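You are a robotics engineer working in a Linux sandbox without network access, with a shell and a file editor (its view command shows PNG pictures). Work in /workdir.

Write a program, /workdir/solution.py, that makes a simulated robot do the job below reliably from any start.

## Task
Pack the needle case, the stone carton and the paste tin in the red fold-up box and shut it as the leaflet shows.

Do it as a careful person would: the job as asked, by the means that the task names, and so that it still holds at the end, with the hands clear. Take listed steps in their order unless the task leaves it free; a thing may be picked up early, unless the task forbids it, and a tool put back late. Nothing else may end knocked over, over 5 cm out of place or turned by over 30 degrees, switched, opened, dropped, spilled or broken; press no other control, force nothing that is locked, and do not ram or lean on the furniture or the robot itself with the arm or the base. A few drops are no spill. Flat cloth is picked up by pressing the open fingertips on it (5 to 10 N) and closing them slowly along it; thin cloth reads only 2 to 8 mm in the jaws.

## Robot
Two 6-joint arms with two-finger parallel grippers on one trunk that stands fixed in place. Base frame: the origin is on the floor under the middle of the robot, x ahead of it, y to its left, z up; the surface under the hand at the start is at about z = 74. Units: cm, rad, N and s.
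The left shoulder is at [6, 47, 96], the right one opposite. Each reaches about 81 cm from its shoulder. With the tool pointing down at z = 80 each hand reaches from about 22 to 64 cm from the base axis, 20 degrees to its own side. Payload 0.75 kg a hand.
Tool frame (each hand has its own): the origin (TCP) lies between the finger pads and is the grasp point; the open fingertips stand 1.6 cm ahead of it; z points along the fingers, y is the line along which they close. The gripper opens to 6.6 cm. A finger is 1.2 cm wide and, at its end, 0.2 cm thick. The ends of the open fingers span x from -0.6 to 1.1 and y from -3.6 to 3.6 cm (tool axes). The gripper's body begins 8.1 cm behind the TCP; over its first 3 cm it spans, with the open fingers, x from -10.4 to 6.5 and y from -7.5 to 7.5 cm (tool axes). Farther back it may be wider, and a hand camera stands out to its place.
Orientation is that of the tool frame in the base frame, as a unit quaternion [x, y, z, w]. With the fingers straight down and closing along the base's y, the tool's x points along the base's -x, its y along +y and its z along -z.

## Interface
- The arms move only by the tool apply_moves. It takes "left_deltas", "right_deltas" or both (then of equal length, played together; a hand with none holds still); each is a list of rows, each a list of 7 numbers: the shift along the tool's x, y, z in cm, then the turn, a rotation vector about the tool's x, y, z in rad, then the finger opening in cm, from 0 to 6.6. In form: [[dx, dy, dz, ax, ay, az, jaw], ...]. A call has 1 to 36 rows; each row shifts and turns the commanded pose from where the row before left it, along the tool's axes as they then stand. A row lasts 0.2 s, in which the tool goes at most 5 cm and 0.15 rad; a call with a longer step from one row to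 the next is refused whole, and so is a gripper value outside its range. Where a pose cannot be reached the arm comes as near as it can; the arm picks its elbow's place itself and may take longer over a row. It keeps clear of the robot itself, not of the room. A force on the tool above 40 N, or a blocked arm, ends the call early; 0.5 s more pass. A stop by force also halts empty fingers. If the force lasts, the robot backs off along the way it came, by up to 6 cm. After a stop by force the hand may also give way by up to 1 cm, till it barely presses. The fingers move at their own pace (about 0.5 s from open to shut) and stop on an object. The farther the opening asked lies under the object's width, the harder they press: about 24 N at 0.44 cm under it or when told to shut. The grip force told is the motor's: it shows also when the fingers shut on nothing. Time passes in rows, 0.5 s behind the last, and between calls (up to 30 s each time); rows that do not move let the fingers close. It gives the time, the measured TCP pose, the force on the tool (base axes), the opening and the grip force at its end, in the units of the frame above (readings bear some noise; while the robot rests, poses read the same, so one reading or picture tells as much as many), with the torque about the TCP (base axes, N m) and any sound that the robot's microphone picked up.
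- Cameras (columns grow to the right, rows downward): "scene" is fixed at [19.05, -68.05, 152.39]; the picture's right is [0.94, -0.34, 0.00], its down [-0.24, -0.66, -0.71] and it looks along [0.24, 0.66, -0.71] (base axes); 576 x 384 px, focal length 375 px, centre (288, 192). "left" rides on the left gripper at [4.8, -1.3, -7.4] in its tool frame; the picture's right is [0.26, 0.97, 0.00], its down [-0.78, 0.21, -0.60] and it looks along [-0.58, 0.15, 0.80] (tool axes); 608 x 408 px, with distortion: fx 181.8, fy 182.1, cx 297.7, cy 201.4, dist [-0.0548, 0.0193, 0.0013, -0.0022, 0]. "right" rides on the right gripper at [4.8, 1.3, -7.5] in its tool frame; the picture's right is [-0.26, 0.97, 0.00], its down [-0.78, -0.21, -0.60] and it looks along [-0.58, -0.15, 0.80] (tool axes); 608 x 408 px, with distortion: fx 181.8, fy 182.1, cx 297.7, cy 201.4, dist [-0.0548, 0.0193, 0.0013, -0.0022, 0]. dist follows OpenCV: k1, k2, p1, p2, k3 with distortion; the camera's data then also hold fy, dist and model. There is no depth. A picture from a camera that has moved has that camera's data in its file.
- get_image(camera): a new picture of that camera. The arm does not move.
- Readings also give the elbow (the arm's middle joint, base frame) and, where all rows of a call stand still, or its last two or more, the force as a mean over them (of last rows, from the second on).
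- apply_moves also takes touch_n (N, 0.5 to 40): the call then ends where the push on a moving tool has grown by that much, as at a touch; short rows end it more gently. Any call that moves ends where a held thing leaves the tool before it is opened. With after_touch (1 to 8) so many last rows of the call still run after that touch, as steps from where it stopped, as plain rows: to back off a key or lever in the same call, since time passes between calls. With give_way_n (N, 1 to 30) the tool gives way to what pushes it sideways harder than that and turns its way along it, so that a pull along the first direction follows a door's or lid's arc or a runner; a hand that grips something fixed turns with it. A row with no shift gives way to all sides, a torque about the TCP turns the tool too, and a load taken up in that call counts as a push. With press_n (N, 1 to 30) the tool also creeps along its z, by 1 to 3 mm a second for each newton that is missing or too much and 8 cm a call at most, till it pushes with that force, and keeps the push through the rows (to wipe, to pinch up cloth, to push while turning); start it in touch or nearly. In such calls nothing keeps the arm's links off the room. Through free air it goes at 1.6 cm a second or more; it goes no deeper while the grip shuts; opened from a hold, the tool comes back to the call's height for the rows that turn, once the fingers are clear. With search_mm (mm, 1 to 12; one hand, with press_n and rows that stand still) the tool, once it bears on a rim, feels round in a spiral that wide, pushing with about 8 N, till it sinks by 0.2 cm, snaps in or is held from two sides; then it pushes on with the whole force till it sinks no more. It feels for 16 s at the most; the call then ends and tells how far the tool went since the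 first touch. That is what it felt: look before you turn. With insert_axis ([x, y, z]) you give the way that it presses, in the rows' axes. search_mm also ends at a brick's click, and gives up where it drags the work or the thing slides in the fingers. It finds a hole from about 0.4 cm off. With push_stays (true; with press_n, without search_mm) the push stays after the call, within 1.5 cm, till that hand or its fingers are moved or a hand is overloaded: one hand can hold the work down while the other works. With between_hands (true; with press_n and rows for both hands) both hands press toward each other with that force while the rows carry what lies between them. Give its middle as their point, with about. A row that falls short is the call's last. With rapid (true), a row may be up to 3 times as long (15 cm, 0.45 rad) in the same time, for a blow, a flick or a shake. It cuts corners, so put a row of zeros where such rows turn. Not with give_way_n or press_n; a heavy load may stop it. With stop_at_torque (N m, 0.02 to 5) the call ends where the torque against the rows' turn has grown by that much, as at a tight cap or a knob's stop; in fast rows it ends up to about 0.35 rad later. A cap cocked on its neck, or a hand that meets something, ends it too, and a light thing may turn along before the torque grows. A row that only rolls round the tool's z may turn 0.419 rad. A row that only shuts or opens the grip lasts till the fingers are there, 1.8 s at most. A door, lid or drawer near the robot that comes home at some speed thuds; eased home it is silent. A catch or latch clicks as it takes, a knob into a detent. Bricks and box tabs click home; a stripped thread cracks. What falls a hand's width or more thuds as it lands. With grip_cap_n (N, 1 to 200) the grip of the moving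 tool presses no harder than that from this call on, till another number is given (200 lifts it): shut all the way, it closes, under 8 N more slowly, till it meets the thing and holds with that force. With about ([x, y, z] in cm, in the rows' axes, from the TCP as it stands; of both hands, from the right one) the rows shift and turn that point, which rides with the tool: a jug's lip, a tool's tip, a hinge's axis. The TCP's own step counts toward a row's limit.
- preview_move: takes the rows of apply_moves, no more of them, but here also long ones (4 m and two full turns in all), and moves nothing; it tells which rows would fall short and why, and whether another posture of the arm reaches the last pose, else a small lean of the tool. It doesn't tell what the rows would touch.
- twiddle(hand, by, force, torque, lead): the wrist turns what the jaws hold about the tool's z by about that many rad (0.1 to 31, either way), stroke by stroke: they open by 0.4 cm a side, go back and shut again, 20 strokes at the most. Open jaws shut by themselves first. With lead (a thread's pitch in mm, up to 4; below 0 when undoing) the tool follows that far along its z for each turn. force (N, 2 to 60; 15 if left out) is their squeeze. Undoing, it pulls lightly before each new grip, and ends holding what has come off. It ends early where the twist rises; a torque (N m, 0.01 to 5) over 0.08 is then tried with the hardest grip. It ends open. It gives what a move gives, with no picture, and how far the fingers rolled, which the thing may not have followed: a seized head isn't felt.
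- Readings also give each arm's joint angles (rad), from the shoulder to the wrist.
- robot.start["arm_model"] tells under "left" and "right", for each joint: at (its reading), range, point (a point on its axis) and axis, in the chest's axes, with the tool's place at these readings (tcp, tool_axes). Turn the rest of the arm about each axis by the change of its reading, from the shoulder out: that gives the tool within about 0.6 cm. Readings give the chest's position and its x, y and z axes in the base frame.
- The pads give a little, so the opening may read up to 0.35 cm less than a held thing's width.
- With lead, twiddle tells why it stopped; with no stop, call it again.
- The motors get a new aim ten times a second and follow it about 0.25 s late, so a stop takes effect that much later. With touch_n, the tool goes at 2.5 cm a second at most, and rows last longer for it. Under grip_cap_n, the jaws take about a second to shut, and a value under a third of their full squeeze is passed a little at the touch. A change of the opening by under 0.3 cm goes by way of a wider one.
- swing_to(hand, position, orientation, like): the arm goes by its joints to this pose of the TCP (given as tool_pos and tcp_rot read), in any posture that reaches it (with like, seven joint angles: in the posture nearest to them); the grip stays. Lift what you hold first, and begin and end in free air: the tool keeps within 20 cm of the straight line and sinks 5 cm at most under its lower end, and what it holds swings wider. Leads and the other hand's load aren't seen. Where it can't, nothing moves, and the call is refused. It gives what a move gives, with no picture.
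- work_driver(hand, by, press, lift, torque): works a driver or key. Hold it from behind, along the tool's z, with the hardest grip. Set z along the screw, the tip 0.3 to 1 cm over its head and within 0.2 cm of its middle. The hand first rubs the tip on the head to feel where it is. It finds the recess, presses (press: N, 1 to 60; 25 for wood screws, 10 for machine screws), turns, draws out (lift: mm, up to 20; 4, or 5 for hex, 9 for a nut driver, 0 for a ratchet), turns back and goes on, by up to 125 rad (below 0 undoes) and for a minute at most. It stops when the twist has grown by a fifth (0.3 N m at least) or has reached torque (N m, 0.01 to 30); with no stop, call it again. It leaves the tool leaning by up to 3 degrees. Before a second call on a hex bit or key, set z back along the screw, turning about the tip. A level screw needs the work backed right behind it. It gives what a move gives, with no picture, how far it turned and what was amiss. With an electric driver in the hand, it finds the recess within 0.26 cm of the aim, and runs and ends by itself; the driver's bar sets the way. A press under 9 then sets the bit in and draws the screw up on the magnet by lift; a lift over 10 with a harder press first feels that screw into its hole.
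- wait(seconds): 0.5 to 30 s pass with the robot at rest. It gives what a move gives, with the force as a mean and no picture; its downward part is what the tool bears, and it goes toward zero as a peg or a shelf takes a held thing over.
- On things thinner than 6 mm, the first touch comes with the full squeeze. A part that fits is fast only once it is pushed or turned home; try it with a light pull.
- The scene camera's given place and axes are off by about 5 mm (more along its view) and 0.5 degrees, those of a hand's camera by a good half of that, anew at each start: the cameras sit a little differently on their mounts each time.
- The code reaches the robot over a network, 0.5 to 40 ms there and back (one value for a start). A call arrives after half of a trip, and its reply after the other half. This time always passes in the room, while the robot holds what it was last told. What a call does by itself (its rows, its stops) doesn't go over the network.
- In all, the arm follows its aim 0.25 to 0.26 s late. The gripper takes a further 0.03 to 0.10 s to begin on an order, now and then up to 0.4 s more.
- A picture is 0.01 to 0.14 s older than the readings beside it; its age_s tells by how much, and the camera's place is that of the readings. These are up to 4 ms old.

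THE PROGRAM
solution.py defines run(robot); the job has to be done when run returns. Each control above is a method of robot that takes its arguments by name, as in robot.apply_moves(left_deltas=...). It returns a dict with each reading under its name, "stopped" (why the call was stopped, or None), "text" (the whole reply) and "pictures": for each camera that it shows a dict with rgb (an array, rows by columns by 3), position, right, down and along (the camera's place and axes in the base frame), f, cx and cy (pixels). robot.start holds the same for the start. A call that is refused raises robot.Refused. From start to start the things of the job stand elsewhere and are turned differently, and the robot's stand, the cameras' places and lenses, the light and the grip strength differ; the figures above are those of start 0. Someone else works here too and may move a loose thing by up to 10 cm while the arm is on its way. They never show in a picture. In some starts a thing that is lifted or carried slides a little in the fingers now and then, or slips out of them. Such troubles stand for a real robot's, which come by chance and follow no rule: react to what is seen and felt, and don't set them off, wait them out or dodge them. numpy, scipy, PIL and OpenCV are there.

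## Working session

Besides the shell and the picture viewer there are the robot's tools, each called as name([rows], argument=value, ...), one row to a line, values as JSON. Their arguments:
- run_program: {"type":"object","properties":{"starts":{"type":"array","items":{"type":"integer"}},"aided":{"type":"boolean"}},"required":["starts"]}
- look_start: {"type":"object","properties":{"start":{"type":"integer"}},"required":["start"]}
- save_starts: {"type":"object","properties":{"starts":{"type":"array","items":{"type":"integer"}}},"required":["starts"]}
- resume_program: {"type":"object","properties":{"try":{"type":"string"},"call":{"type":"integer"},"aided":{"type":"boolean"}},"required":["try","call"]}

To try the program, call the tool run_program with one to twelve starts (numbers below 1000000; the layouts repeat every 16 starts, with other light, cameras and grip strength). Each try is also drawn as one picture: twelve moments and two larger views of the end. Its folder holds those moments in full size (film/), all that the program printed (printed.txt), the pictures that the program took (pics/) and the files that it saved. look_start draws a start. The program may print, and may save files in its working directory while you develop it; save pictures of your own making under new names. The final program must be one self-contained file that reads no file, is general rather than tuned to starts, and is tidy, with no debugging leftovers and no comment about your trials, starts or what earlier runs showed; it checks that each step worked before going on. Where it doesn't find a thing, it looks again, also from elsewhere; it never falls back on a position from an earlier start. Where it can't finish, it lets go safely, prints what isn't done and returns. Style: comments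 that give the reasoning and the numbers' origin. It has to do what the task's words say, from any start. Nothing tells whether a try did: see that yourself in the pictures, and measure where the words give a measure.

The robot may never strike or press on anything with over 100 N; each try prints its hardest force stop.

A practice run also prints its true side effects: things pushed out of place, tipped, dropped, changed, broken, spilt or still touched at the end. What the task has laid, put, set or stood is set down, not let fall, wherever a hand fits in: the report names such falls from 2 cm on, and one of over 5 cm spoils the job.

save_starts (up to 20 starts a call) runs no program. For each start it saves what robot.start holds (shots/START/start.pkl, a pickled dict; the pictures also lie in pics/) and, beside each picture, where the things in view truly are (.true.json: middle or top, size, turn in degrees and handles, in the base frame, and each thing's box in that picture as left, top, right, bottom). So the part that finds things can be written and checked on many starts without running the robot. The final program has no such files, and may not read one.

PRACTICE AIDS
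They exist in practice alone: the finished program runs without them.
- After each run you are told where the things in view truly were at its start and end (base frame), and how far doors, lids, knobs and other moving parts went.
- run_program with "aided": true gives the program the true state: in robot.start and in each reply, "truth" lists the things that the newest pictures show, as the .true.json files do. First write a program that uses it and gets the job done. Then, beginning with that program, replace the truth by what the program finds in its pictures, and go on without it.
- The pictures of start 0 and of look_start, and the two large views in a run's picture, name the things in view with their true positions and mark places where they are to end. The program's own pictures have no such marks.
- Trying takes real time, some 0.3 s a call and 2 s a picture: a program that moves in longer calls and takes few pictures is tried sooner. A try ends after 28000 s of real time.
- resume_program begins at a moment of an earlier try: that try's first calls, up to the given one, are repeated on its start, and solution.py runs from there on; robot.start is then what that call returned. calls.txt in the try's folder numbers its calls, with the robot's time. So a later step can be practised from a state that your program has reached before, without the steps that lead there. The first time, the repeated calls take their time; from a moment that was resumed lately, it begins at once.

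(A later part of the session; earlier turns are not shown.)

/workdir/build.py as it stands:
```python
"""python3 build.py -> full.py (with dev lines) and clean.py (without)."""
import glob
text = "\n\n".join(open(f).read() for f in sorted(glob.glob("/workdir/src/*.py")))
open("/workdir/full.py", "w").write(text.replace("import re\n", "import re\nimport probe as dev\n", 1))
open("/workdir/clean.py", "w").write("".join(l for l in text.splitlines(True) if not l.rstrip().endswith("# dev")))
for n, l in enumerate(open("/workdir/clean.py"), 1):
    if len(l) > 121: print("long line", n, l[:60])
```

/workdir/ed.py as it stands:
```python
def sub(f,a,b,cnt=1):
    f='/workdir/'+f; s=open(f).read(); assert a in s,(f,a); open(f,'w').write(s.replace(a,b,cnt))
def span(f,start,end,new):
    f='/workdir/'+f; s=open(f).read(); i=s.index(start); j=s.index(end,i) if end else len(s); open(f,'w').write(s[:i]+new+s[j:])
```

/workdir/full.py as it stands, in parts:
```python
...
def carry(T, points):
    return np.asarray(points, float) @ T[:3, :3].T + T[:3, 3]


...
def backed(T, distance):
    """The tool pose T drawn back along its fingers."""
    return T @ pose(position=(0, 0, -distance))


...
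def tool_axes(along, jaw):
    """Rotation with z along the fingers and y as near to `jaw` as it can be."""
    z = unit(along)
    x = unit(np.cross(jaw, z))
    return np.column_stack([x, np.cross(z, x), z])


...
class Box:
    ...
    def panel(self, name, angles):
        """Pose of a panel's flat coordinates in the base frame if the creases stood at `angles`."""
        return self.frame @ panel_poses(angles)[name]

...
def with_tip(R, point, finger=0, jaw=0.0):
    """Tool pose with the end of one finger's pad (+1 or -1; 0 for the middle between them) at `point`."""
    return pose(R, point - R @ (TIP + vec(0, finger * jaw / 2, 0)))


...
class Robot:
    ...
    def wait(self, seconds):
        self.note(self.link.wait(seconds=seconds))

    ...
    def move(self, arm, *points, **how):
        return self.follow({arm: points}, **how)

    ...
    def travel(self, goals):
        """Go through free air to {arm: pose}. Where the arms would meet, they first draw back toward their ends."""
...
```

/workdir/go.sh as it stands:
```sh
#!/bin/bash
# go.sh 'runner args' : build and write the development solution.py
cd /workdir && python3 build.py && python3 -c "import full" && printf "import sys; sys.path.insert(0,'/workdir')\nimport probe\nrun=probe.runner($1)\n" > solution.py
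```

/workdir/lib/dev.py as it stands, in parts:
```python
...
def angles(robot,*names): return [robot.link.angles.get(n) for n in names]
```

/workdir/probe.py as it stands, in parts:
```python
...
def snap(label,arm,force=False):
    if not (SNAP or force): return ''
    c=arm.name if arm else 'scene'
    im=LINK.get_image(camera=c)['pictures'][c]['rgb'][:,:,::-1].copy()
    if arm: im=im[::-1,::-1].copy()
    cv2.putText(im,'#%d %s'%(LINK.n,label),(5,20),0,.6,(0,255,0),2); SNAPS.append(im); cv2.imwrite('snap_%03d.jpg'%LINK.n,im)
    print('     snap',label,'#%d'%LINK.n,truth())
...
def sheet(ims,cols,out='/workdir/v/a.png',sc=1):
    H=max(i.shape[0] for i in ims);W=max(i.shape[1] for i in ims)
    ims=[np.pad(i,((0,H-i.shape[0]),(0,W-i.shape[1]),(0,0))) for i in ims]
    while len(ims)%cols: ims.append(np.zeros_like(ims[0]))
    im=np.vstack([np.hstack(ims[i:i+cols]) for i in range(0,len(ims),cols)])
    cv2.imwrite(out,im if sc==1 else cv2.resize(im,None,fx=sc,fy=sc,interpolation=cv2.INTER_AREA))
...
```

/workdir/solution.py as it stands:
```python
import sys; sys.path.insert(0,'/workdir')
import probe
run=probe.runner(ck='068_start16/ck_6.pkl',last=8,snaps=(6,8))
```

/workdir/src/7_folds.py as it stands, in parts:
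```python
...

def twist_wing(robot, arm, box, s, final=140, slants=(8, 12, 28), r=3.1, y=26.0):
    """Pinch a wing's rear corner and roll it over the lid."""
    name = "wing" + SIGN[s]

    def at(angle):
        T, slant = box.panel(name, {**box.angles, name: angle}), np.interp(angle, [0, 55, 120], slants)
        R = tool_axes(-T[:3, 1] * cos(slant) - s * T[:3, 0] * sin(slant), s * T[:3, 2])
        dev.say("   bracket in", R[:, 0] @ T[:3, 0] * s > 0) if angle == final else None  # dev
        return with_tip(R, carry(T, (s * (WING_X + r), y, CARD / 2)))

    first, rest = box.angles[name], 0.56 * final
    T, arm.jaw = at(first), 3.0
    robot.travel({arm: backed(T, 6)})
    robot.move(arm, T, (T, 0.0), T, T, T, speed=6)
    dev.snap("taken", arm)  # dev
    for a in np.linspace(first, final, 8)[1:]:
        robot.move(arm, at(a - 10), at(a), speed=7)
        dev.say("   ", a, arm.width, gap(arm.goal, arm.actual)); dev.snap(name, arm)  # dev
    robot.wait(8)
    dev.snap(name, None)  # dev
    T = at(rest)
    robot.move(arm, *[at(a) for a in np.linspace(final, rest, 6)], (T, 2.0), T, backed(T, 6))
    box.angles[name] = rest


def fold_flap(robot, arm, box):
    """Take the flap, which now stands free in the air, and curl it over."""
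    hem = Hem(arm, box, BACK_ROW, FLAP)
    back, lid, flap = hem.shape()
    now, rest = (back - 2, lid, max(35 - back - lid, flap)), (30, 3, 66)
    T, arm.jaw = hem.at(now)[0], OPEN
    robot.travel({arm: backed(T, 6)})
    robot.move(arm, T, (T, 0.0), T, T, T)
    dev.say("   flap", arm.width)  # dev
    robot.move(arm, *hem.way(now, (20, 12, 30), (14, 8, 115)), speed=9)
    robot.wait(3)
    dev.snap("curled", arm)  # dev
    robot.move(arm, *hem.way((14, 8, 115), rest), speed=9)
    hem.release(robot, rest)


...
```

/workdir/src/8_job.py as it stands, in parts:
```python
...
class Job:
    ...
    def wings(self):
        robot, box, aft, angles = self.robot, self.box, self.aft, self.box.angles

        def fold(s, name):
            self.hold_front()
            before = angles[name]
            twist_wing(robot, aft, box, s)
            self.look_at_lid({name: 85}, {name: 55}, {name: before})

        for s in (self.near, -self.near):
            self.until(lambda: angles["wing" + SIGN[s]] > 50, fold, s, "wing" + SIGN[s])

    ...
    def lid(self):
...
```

resume_program(try="068_start16", call=310, aided=true)

```text
start 16: the program ran to its end; ended at 789 s after 69 calls; force stops 0; side effects: sampler front is still touched; sampler inner is still touched; picture: runs/073_start16/film.png
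truly, at the start (base frame, cm): needle case middle [61.8, 35.8, 74.9], turned -69.0 degrees; red fold-up box inside top [47.6, -3.3, 74.3], turned -172.0 degrees; stone carton middle [32.8, -36.1, 75.0], turned 52.0 degrees; paste tin middle [38.5, 33.5, 75.0], turned -27.0 degrees; red fold-up box middle [47.5, -3.1, 74.1], turned -172.0 degrees; red fold-up box right side middle [36.1, -4.7, 74.1], turned to 0.0 degrees (shut 90.0, open 0.0); red fold-up box right back ear middle [37.6, -15.6, 74.1], turned to 0.0 degrees (shut 90.0, open 0.0); red fold-up box right front ear middle [34.5, 6.4, 74.1], turned to -0.0 degrees (shut 90.0, open 0.0); red fold-up box back wall middle [49.1, -14.1, 74.1], turned to -0.0 degrees (shut 90.0, open 0.0); red fold-up box front wall middle [46.0, 7.8, 74.1], turned to -0.0 degrees (shut 90.0, open 0.0); red fold-up box right lid wing middle [40.1, -26.3, 74.1], turned to 0.0 degrees (shut 90.0, open 0.0); red fold-up box wall top middle [45.6, 10.5, 74.1], turned to -0.0 degrees (shut 90.0, open 0.0); red fold-up box inner wall middle [45.3, 13.2, 74.1], turned to 0.0 degrees (shut 90.0, open 0.0); red fold-up box lid middle [50.5, -24.6, 74.1], turned to 0.0 degrees (shut 90.0, open 0.0); red fold-up box left side middle [59.0, -1.5, 74.1], turned to 0.0 degrees (shut 90.0, open 0.0); red fold-up box left back ear middle [60.5, -12.5, 74.1], turned to 0.0 degrees (shut 90.0, open 0.0)
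truly, at the end (base frame, cm): needle case middle [43.2, 3.6, 75.2], turned -91.0 degrees; red fold-up box inside top [38.9, 3.1, 74.3], turned 179.0 degrees; stone carton middle [36.3, -0.5, 75.3], turned -1.0 degrees; paste tin middle [36.4, 6.4, 75.3], turned -88.0 degrees; red fold-up box middle [38.9, 3.2, 74.1], turned 179.0 degrees; red fold-up box wall top middle [39.1, 11.6, 79.0], turned to 88.0 degrees (shut 90.0, open 0.0); red fold-up box inner wall middle [39.1, 11.2, 76.6], turned to 92.6 degrees (shut 90.0, open 0.0); red fold-up box front wall middle [39.1, 11.9, 76.6], turned to 89.9 degrees (shut 90.0, open 0.0); red fold-up box right side middle [29.8, 3.4, 76.6], turned to 89.2 degrees (shut 90.0, open 0.0); red fold-up box left side middle [48.1, 3.1, 76.6], turned to 89.2 degrees (shut 90.0, open 0.0); red fold-up box lid flap middle [38.6, -24.9, 86.5], turned to 1.4 degrees (shut 90.0, open 0.0); red fold-up box right back ear middle [32.4, -5.0, 76.6], turned to 90.6 degrees (shut 90.0, open 0.0); red fold-up box left back ear middle [45.3, -5.1, 76.6], turned to 91.8 degrees (shut 90.0, open 0.0); red fold-up box back wall middle [38.8, -7.5, 75.4], turned to 32.5 degrees (shut 90.0, open 0.0); red fold-up box lid middle [38.7, -16.4, 81.1], turned to -0.2 degrees (shut 90.0, open 0.0); red fold-up box left lid wing middle [49.2, -16.8, 81.3], turned to 0.9 degrees (shut 90.0, open 0.0)
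truly, parts that move: red fold-up box right side turns from 90 (shut) to 0 (open) degrees: 0 at the start, 0 to 89.2 on the way, 89.2 at the end; red fold-up box right back ear turns from 90 (shut) to 0 (open) degrees: 0 at the start, 0 to 90.6 on the way, 90.6 at the end; red fold-up box right front ear turns from 90 (shut) to 0 (open) degrees: -0 at the start, -0 to 89.6 on the way, 89.6 at the end; red fold-up box back wall turns from 90 (shut) to 0 (open) degrees: -0 at the start, -0 to 46.2 on the way, 32.5 at the end; red fold-up box front wall turns from 90 (shut) to 0 (open) degrees: -0 at the start, -0 to 90.5 on the way, 89.9 at the end; red fold-up box right lid wing turns from 90 (shut) to 0 (open) degrees: 0 at the start, 0 to 0.9 on the way, 0.8 at the end; red fold-up box wall top turns from 90 (shut) to 0 (open) degrees: -0 at the start, -0 to 88.6 on the way, 88 at the end; red fold-up box inner wall turns from 90 (shut) to 0 (open) degrees: 0 at the start, 0 to 92.7 on the way, 92.6 at the end
ok
```

```bash
cd /workdir && cat runs/073_start16/log.txt | cut -c1-220; python3 -c "
import probe,cv2,glob
probe.sheet([cv2.imread(f) for f in sorted(glob.glob('runs/073_start16/snap_*.jpg'))],2)"
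```

```text
STAGE 6 crease the back wall #310 t=662 real 0
    . top [11.15  0.14 13.6 ] w 6.6 F [15.  8.  6.] tilt 0
     snap top #316 s+=89 be+=91 back=46 front=90 top=88 inner=91 s-=89 be-=92
     snap top #317 
  LOOK #322 t=690 votes 426/12 at [ 39.1   3.6 178.8] err 0.2 0.5 -0 | back 15(14)
CHECKPOINT 7 call 322
STAGE 7 pack the things #322 t=690 real 20
  ITEM #324 needle [ 61.7  36.6 111.2] 0.09 err -0.1 0.8 0 z 0.9 tilt 0
  ITEM #326 needle [ 61.7  36.5 -68.5] 0.10 err -0.1 0.7 1 z 0.9 tilt 0
   held (array([43.17,  3.05, 88.9 ]), (12.5, 3.4, 1.9), np.float64(0.09697220581692838)) [ 43.36   3.32 268.75] -0.27729766339246
  ITEM #337 needle [43.4  3.9 89. ] 0.05 err 0.1 0.6 1 z 1.2 tilt 0
  ITEM #339 stone  [ 33.8 -39.  180. ] 0.05 err 0.5 0.6 -0 z 1.0 tilt 0
  ITEM #341 stone  [ 33.9 -39.1 179.8] 0.03 err 0.6 0.5 -0 z 1.0 tilt 0
   held (array([36.55, -0.13, -1.93]), (8.5, 3.0, 2.0), np.float64(0.029867536974869817)) [ 36.5    0.37 358.75] -0.545491248908121
  ITEM #347 stone  [ 36.5  -0.1 179.4] 0.04 err 0.2 0.6 0 z 1.3 tilt 0
  ITEM #349 paste  [37.9 43.1  0.3] 0.07 err -0.1 0.5 0 z 1.0 tilt 0
  ITEM #351 paste  [37.9 43.1  1. ] 0.10 err -0.1 0.5 0 z 1.0 tilt 0
   held (array([ 36.67,   5.81, -21.31]), (5.4, 5.4, 2.0), np.float64(0.2072065258676148)) [ 36.72   6.07 268.75] -0.33102353899055004
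  ITEM #362 paste  [36.6  6.6  2.7] 0.12 err 0.2 0.4 0 z 1.3 tilt 0
CHECKPOINT 8 call 362
STAGE 8 raise the back wall #362 t=752 real 70
  LOOK #365 t=755 votes 425/11 at [ 39.    3.5 179.2] err 0.1 0.5 0 | 
     snap taken #371 
     snap lifted #374 lid=11 flap=-5
  LOOK #379 t=789 votes 263/27 at [ 39.1   3.8 179.5] err 0.2 0.6 0 | back 34(32) lid -2(-0) flap 3(1)
CHECKPOINT 9 call 379
END #379 t=789 real 105
```

View /workdir/v/a.png

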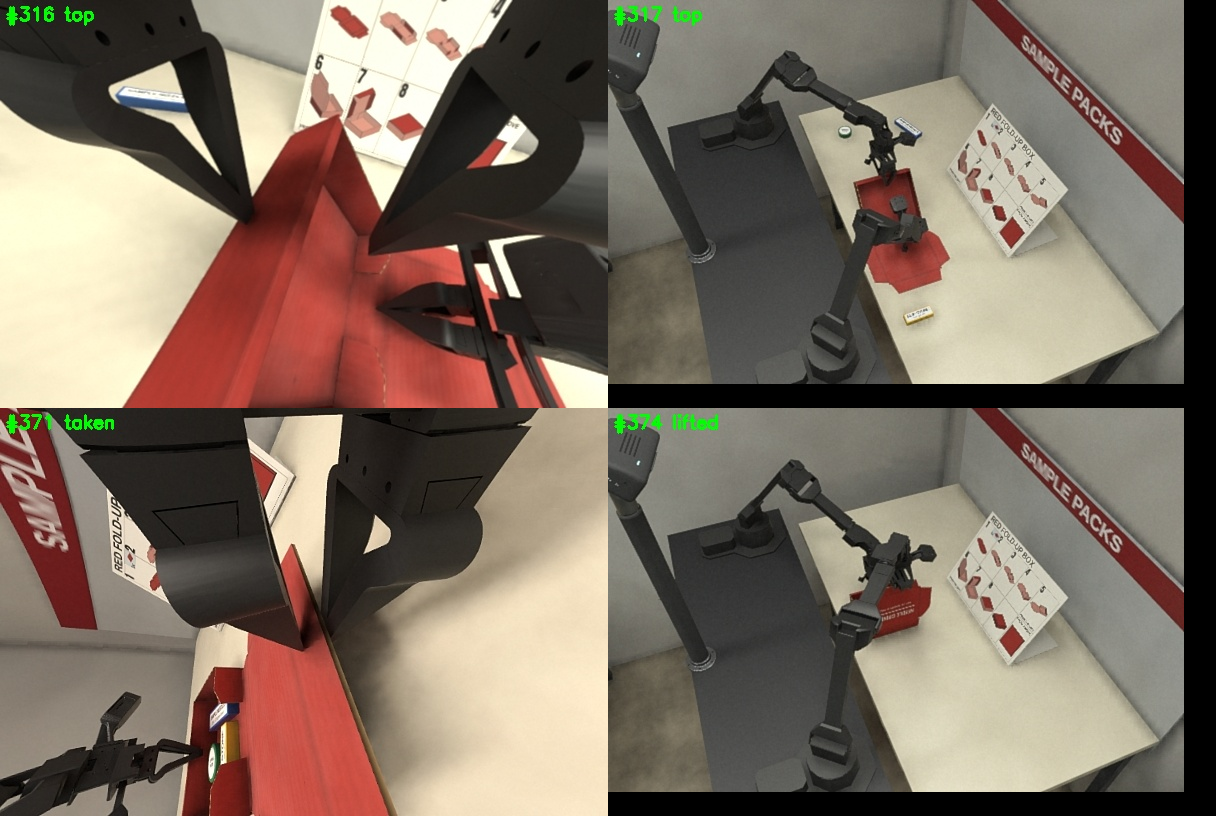

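```bash
cd /workdir && ./go.sh "ck='073_start16/ck_9.pkl',last=9,snaps=(9,)"
```

```text
(no output)
```

resume_program(try="073_start16", call=379, aided=true)

```text
start 16: the program ran to its end; ended at 870 s after 47 calls; force stops 0; side effects: sampler front is still touched; sampler inner is still touched; picture: runs/074_start16/film.png
truly, at the start (base frame, cm): needle case middle [61.8, 35.8, 74.9], turned -69.0 degrees; red fold-up box inside top [47.6, -3.3, 74.3], turned -172.0 degrees; stone carton middle [32.8, -36.1, 75.0], turned 52.0 degrees; paste tin middle [38.5, 33.5, 75.0], turned -27.0 degrees; red fold-up box middle [47.5, -3.1, 74.1], turned -172.0 degrees; red fold-up box right side middle [36.1, -4.7, 74.1], turned to 0.0 degrees (shut 90.0, open 0.0); red fold-up box right back ear middle [37.6, -15.6, 74.1], turned to 0.0 degrees (shut 90.0, open 0.0); red fold-up box right front ear middle [34.5, 6.4, 74.1], turned to -0.0 degrees (shut 90.0, open 0.0); red fold-up box back wall middle [49.1, -14.1, 74.1], turned to -0.0 degrees (shut 90.0, open 0.0); red fold-up box front wall middle [46.0, 7.8, 74.1], turned to -0.0 degrees (shut 90.0, open 0.0); red fold-up box right lid wing middle [40.1, -26.3, 74.1], turned to 0.0 degrees (shut 90.0, open 0.0); red fold-up box wall top middle [45.6, 10.5, 74.1], turned to -0.0 degrees (shut 90.0, open 0.0); red fold-up box inner wall middle [45.3, 13.2, 74.1], turned to 0.0 degrees (shut 90.0, open 0.0); red fold-up box lid middle [50.5, -24.6, 74.1], turned to 0.0 degrees (shut 90.0, open 0.0); red fold-up box left side middle [59.0, -1.5, 74.1], turned to 0.0 degrees (shut 90.0, open 0.0); red fold-up box left back ear middle [60.5, -12.5, 74.1], turned to 0.0 degrees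 (shut 90.0, open 0.0)
truly, at the end (base frame, cm): needle case middle [43.2, 3.7, 75.2], turned -90.0 degrees; red fold-up box inside top [39.0, 3.2, 74.3], turned 180.0 degrees; stone carton middle [36.4, -0.4, 75.3], turned 0.0 degrees; paste tin middle [36.4, 6.4, 75.3], turned -87.0 degrees; red fold-up box middle [39.0, 3.3, 74.1], turned 180.0 degrees; red fold-up box wall top middle [39.0, 11.6, 79.0], turned to 88.2 degrees (shut 90.0, open 0.0); red fold-up box inner wall middle [39.0, 11.3, 76.6], turned to 92.4 degrees (shut 90.0, open 0.0); red fold-up box front wall middle [39.0, 12.0, 76.6], turned to 90.0 degrees (shut 90.0, open 0.0); red fold-up box right side middle [29.8, 3.4, 76.6], turned to 89.1 degrees (shut 90.0, open 0.0); red fold-up box left side middle [48.2, 3.3, 76.6], turned to 89.1 degrees (shut 90.0, open 0.0); red fold-up box right back ear middle [32.5, -4.9, 76.6], turned to 90.5 degrees (shut 90.0, open 0.0); red fold-up box left back ear middle [45.4, -4.9, 76.6], turned to 91.7 degrees (shut 90.0, open 0.0); red fold-up box lid flap middle [38.9, -25.6, 85.2], turned to -1.2 degrees (shut 90.0, open 0.0); red fold-up box back wall middle [38.9, -7.4, 75.4], turned to 31.0 degrees (shut 90.0, open 0.0); red fold-up box lid middle [38.9, -16.6, 80.5], turned to -2.8 degrees (shut 90.0, open 0.0); red fold-up box left lid wing middle [47.9, -16.1, 82.2], turned to 81.0 degrees (shut 90.0, open 0.0)
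truly, parts that move: red fold-up box right side turns from 90 (shut) to 0 (open) degrees: 0 at the start, 0 to 89.2 on the way, 89.1 at the end; red fold-up box right back ear turns from 90 (shut) to 0 (open) degrees: 0 at the start, 0 to 90.6 on the way, 90.5 at the end; red fold-up box right front ear turns from 90 (shut) to 0 (open) degrees: -0 at the start, -0 to 89.6 on the way, 89.6 at the end; red fold-up box back wall turns from 90 (shut) to 0 (open) degrees: -0 at the start, -0 to 79.1 on the way, 31 at the end; red fold-up box front wall turns from 90 (shut) to 0 (open) degrees: -0 at the start, -0 to 90.5 on the way, 90 at the end; red fold-up box right lid wing turns from 90 (shut) to 0 (open) degrees: 0 at the start, -0.1 to 138.8 on the way, 79.8 at the end; red fold-up box wall top turns from 90 (shut) to 0 (open) degrees: -0 at the start, -0 to 88.6 on the way, 88.2 at the end; red fold-up box inner wall turns from 90 (shut) to 0 (open) degrees: 0 at the start, 0 to 92.7 on the way, 92.4 at the end
ok
```

```bash
cd /workdir && cat runs/074_start16/log.txt | cut -c1-220; python3 -c "
import probe,cv2,glob
f=sorted(glob.glob('runs/074_start16/snap_*.jpg'))
probe.sheet([cv2.imread(x) for x in f[:18]],3,sc=0.7)"
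```

```text
STAGE 9 fold the lid's wings #379 t=789 real 0
     snap taken #382 s+=89 be+=91 back=33 front=90 top=88 inner=93 s-=89 be-=92
    20.0 0.21 (np.float64(0.2660866684788451), np.float64(0.01970113232037147))
     snap wing+ #384 w+=17
    40.0 0.21 (np.float64(0.07034035820809453), np.float64(0.027120904881526665))
     snap wing+ #386 w+=37
    60.0 0.21 (np.float64(0.061240235252885016), np.float64(0.022409502625614242))
     snap wing+ #388 w+=57
    80.0 0.21 (np.float64(0.2382597925662413), np.float64(0.01508207783867659))
     snap wing+ #390 w+=79 lid=4
    100.0 0.21 (np.float64(0.07710970030547831), np.float64(0.012410746378708084))
     snap wing+ #392 w+=99
    120.0 0.21 (np.float64(0.15551455215007123), np.float64(0.011556989129358876))
     snap wing+ #394 w+=120
   bracket in True
    140.0 0.21 (np.float64(0.3096904776113537), np.float64(0.02423438118742848))
     snap wing+ #396 w+=138 lid=-0 flap=-11
     snap wing+ #398 
   bracket in True
  LOOK #402 t=826 votes 279/25 at [ 39.1   3.7 180.2] err 0.1 0.4 0 | w+ 84(80) top 84(88) flap 3(-1)
     snap taken #406 back=28
    20.0 0.21 (np.float64(0.27004816467641884), np.float64(0.011383981457929179))
     snap wing- #408 w-=18
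    40.0 0.21 (np.float64(0.20475954335566188), np.float64(0.010470495912567391))
     snap wing- #410 w-=38
    60.0 0.21 (np.float64(0.1350588306179581), np.float64(0.006598395996596697))
     snap wing- #412 w-=58
    80.0 0.21 (np.float64(0.1781612802930781), np.float64(0.00517015437386016))
     snap wing- #414 w-=78
    100.0 0.21 (np.float64(0.1506157728397823), np.float64(0.004523970682620429))
     snap wing- #416 w-=99
    120.0 0.21 (np.float64(0.23881633846992137), np.float64(0.011536675214476733))
     snap wing- #418 lid=2 w-=118
   bracket in True
    140.0 0.21 (np.float64(0.2530756717410242), np.float64(0.007674551659294042))
     snap wing- #420 lid=-0 flap=-9 w-=138
     snap wing- #422 
   bracket in True
  LOOK #426 t=870 votes 285/26 at [ 39.2   3.8 180.2] err 0.2 0.5 0 | back 30(31) w+ 84(80?) top 83(88) flap 3(-1) w- 83(81)
CHECKPOINT 10 call 426
END #426 t=870 real 98
```

View /workdir/v/a.png

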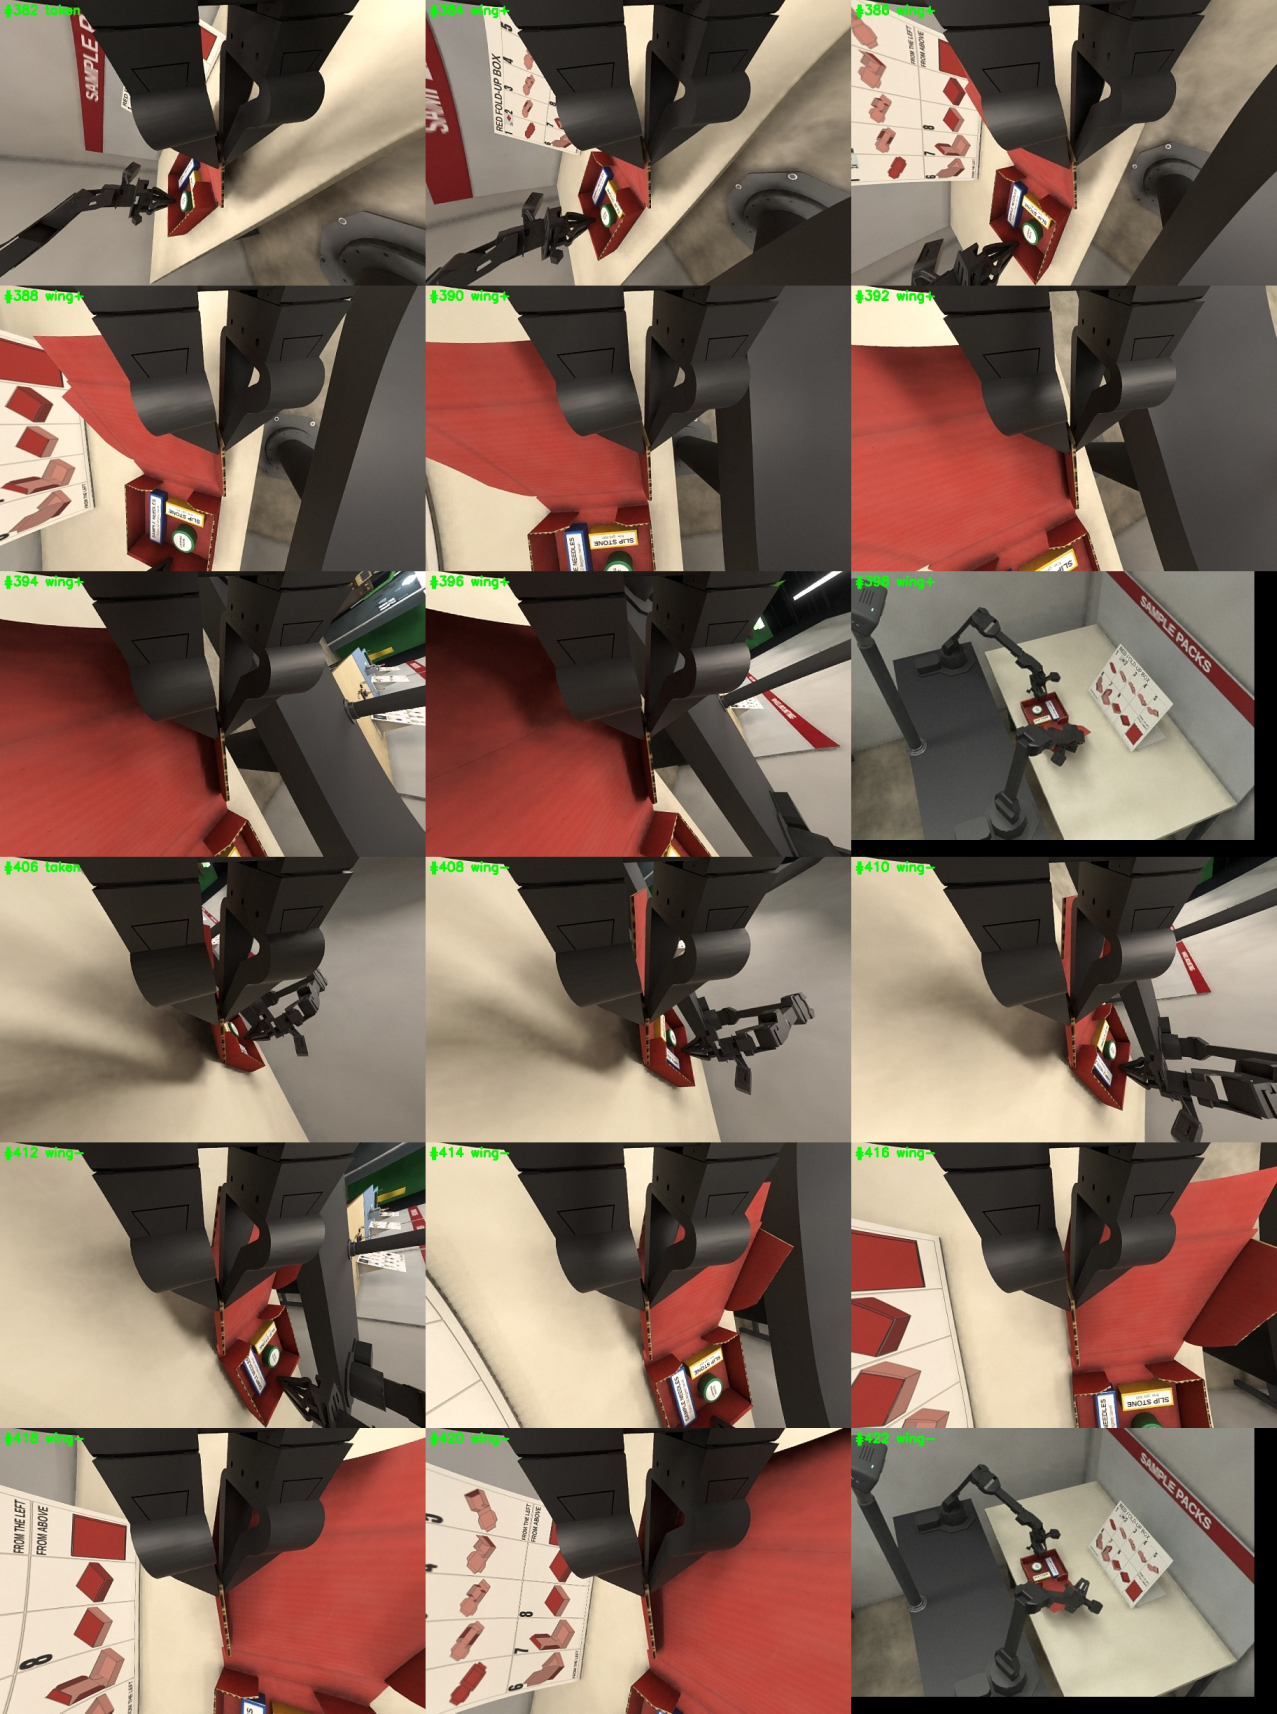

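```bash
cd /workdir && python3 - <<'E'
from ed import *
span('src/7_folds.py','def twist_wing(','def fold_flap(','''def twist_wing(robot, arm, box, s):
    """Pinch a wing's rear corner and roll it over the lid."""
    name, final, rest = "wing" + SIGN[s], 153, 88

    def at(angle):
        # Slanting the hand keeps its inner finger off the lid; done earlier, it would straighten the wrist.
        T, slant = box.panel(name, {**box.angles, name: angle}), np.interp(angle, [0, 55, 120], [8, 12, 28])
        R = tool_axes(-T[:3, 1] * cos(slant) - s * T[:3, 0] * sin(slant), s * T[:3, 2])
        return with_tip(R, carry(T, (s * (WING_X + 3.3), 26.2, CARD / 2)))

    first = box.angles[name]
    T, arm.jaw = at(first), 3.0
    robot.travel({arm: backed(T, 6)})
    robot.move(arm, T, (T, 0.0), T, T, T, *map(at, np.linspace(first, final, 16)), speed=6)
    dev.say("   ", arm.width, gap(arm.goal, arm.actual)); dev.snap(name, arm)  # dev
    robot.wait(10)
    dev.snap(name, None)  # dev
    T = at(rest)
    robot.move(arm, *map(at, np.linspace(final, rest, 6)), (T, 2.0), T, backed(T, 6))
    box.angles[name] = rest


''')
sub('src/8_job.py','angles["wing" + SIGN[s]] > 50','angles["wing" + SIGN[s]] > 78')
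E
./go.sh "ck='073_start16/ck_9.pkl',last=99,snaps=(9,10,11)"
```

```text
(no output)
```

resume_program(try="073_start16", call=379, aided=true)

```text
start 16: the program ran to its end; ended at 952 s after 58 calls; force stops 0; side effects: none; picture: runs/075_start16/film.png
truly, at the start (base frame, cm): needle case middle [61.8, 35.8, 74.9], turned -69.0 degrees; red fold-up box inside top [47.6, -3.3, 74.3], turned -172.0 degrees; stone carton middle [32.8, -36.1, 75.0], turned 52.0 degrees; paste tin middle [38.5, 33.5, 75.0], turned -27.0 degrees; red fold-up box middle [47.5, -3.1, 74.1], turned -172.0 degrees; red fold-up box right side middle [36.1, -4.7, 74.1], turned to 0.0 degrees (shut 90.0, open 0.0); red fold-up box right back ear middle [37.6, -15.6, 74.1], turned to 0.0 degrees (shut 90.0, open 0.0); red fold-up box right front ear middle [34.5, 6.4, 74.1], turned to -0.0 degrees (shut 90.0, open 0.0); red fold-up box back wall middle [49.1, -14.1, 74.1], turned to -0.0 degrees (shut 90.0, open 0.0); red fold-up box front wall middle [46.0, 7.8, 74.1], turned to -0.0 degrees (shut 90.0, open 0.0); red fold-up box right lid wing middle [40.1, -26.3, 74.1], turned to 0.0 degrees (shut 90.0, open 0.0); red fold-up box wall top middle [45.6, 10.5, 74.1], turned to -0.0 degrees (shut 90.0, open 0.0); red fold-up box inner wall middle [45.3, 13.2, 74.1], turned to 0.0 degrees (shut 90.0, open 0.0); red fold-up box lid middle [50.5, -24.6, 74.1], turned to 0.0 degrees (shut 90.0, open 0.0); red fold-up box left side middle [59.0, -1.5, 74.1], turned to 0.0 degrees (shut 90.0, open 0.0); red fold-up box left back ear middle [60.5, -12.5, 74.1], turned to 0.0 degrees (shut 90.0, open 0.0)
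truly, at the end (base frame, cm): red fold-up box wall top middle [39.1, 12.6, 79.0], turned to 86.1 degrees (shut 90.0, open 0.0); red fold-up box front wall middle [39.1, 13.0, 76.6], turned to 89.4 degrees (shut 90.0, open 0.0); red fold-up box inner wall middle [39.1, 12.3, 76.6], turned to 93.0 degrees (shut 90.0, open 0.0); red fold-up box lid flap middle [39.1, 11.8, 76.4], turned to 85.2 degrees (shut 90.0, open 0.0); red fold-up box lid middle [39.1, 3.6, 78.7], turned to 94.5 degrees (shut 90.0, open 0.0); red fold-up box right side middle [29.9, 4.3, 76.6], turned to 89.6 degrees (shut 90.0, open 0.0); red fold-up box right lid wing middle [30.4, 3.8, 76.8], turned to 89.0 degrees (shut 90.0, open 0.0); red fold-up box back wall middle [39.1, -4.5, 76.6], turned to 87.5 degrees (shut 90.0, open 0.0); red fold-up box left side middle [48.3, 4.3, 76.6], turned to 89.6 degrees (shut 90.0, open 0.0)
truly, parts that move: red fold-up box right side turns from 90 (shut) to 0 (open) degrees: 0 at the start, 0 to 89.6 on the way, 89.6 at the end; red fold-up box right back ear turns from 90 (shut) to 0 (open) degrees: 0 at the start, 0 to 91.1 on the way, 89.5 at the end; red fold-up box right front ear turns from 90 (shut) to 0 (open) degrees: -0 at the start, -0 to 89.6 on the way, 89.6 at the end; red fold-up box back wall turns from 90 (shut) to 0 (open) degrees: -0 at the start, -0 to 90.6 on the way, 87.5 at the end; red fold-up box front wall turns from 90 (shut) to 0 (open) degrees: -0 at the start, -0 to 90 on the way, 89.4 at the end; red fold-up box right lid wing turns from 90 (shut) to 0 (open) degrees: 0 at the start, 0 to 150 on the way, 89 at the end; red fold-up box wall top turns from 90 (shut) to 0 (open) degrees: -0 at the start, -0 to 88.2 on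 the way, 86.1 at the end; red fold-up box inner wall turns from 90 (shut) to 0 (open) degrees: 0 at the start, 0 to 93 on the way, 93 at the end
ok
```

```bash
cd /workdir && cat runs/075_start16/log.txt | cut -c1-220; python3 -c "
import probe,cv2,glob
f=sorted(glob.glob('runs/075_start16/snap_*.jpg'))
probe.sheet([cv2.imread(x) for x in f[:12]],3,sc=0.7)"
```

```text
STAGE 9 fold the lid's wings #379 t=789 real 0
    0.21 (np.float64(0.2819735056611426), np.float64(0.031752898728292324))
     snap wing+ #383 s+=89 be+=91 fe+=90 back=35 front=90 w+=149 top=88 inner=92 lid=-4 s-=89 flap=-16
     snap wing+ #385 
  LOOK #389 t=826 votes 271/33 at [ 39.3   3.6 180.4] err 0.3 0.3 0 | w+ 91(89) top 84(88) flap 3(-4)
    0.21 (np.float64(0.39292879795403035), np.float64(0.01780151552735596))
     snap wing- #394 lid=-0 flap=-13 w-=150
     snap wing- #396 back=28
  LOOK #400 t=870 votes 279/34 at [ 39.3   3.8 180.5] err 0.3 0.5 0 | top 83(88) flap 3(-6) w- 88(89)
CHECKPOINT 10 call 400
STAGE 10 fold the flap #400 t=870 real 88
   flap 0.21
     snap curled #405 back=19 flap=117
  LOOK #410 t=895 votes 286/38 at [ 39.2   4.1 180.3] err 0.2 0.8 0 | back 32(31) top 83(88) flap 62(66)
CHECKPOINT 11 call 411
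STAGE 11 shut the lid #411 t=900 real 123
     snap raised #415 back=91 top=86 lid=17
    . low [0.   0.22 3.91] w 6.6 F [ 6. -5.  3.] tilt 0
     snap low #418 lid=64
     snap at flap #421 lid=71
     snap pushed #423 back=86 lid=77 flap=105
     snap entered #425 lid=84 be-=89 flap=98
    . shut [-2.93  0.16  5.09] w 0.0 F [-2. -2.  3.] tilt 0
     snap shut #428 lid=94 flap=85
  LOOK #434 t=944 votes 406/5 at [ 39.4   5.  180.3] err 0.3 0.7 0 | lid 89(94) flap 70(85)
CHECKPOINT 12 call 434
END #437 t=952 real 169
```

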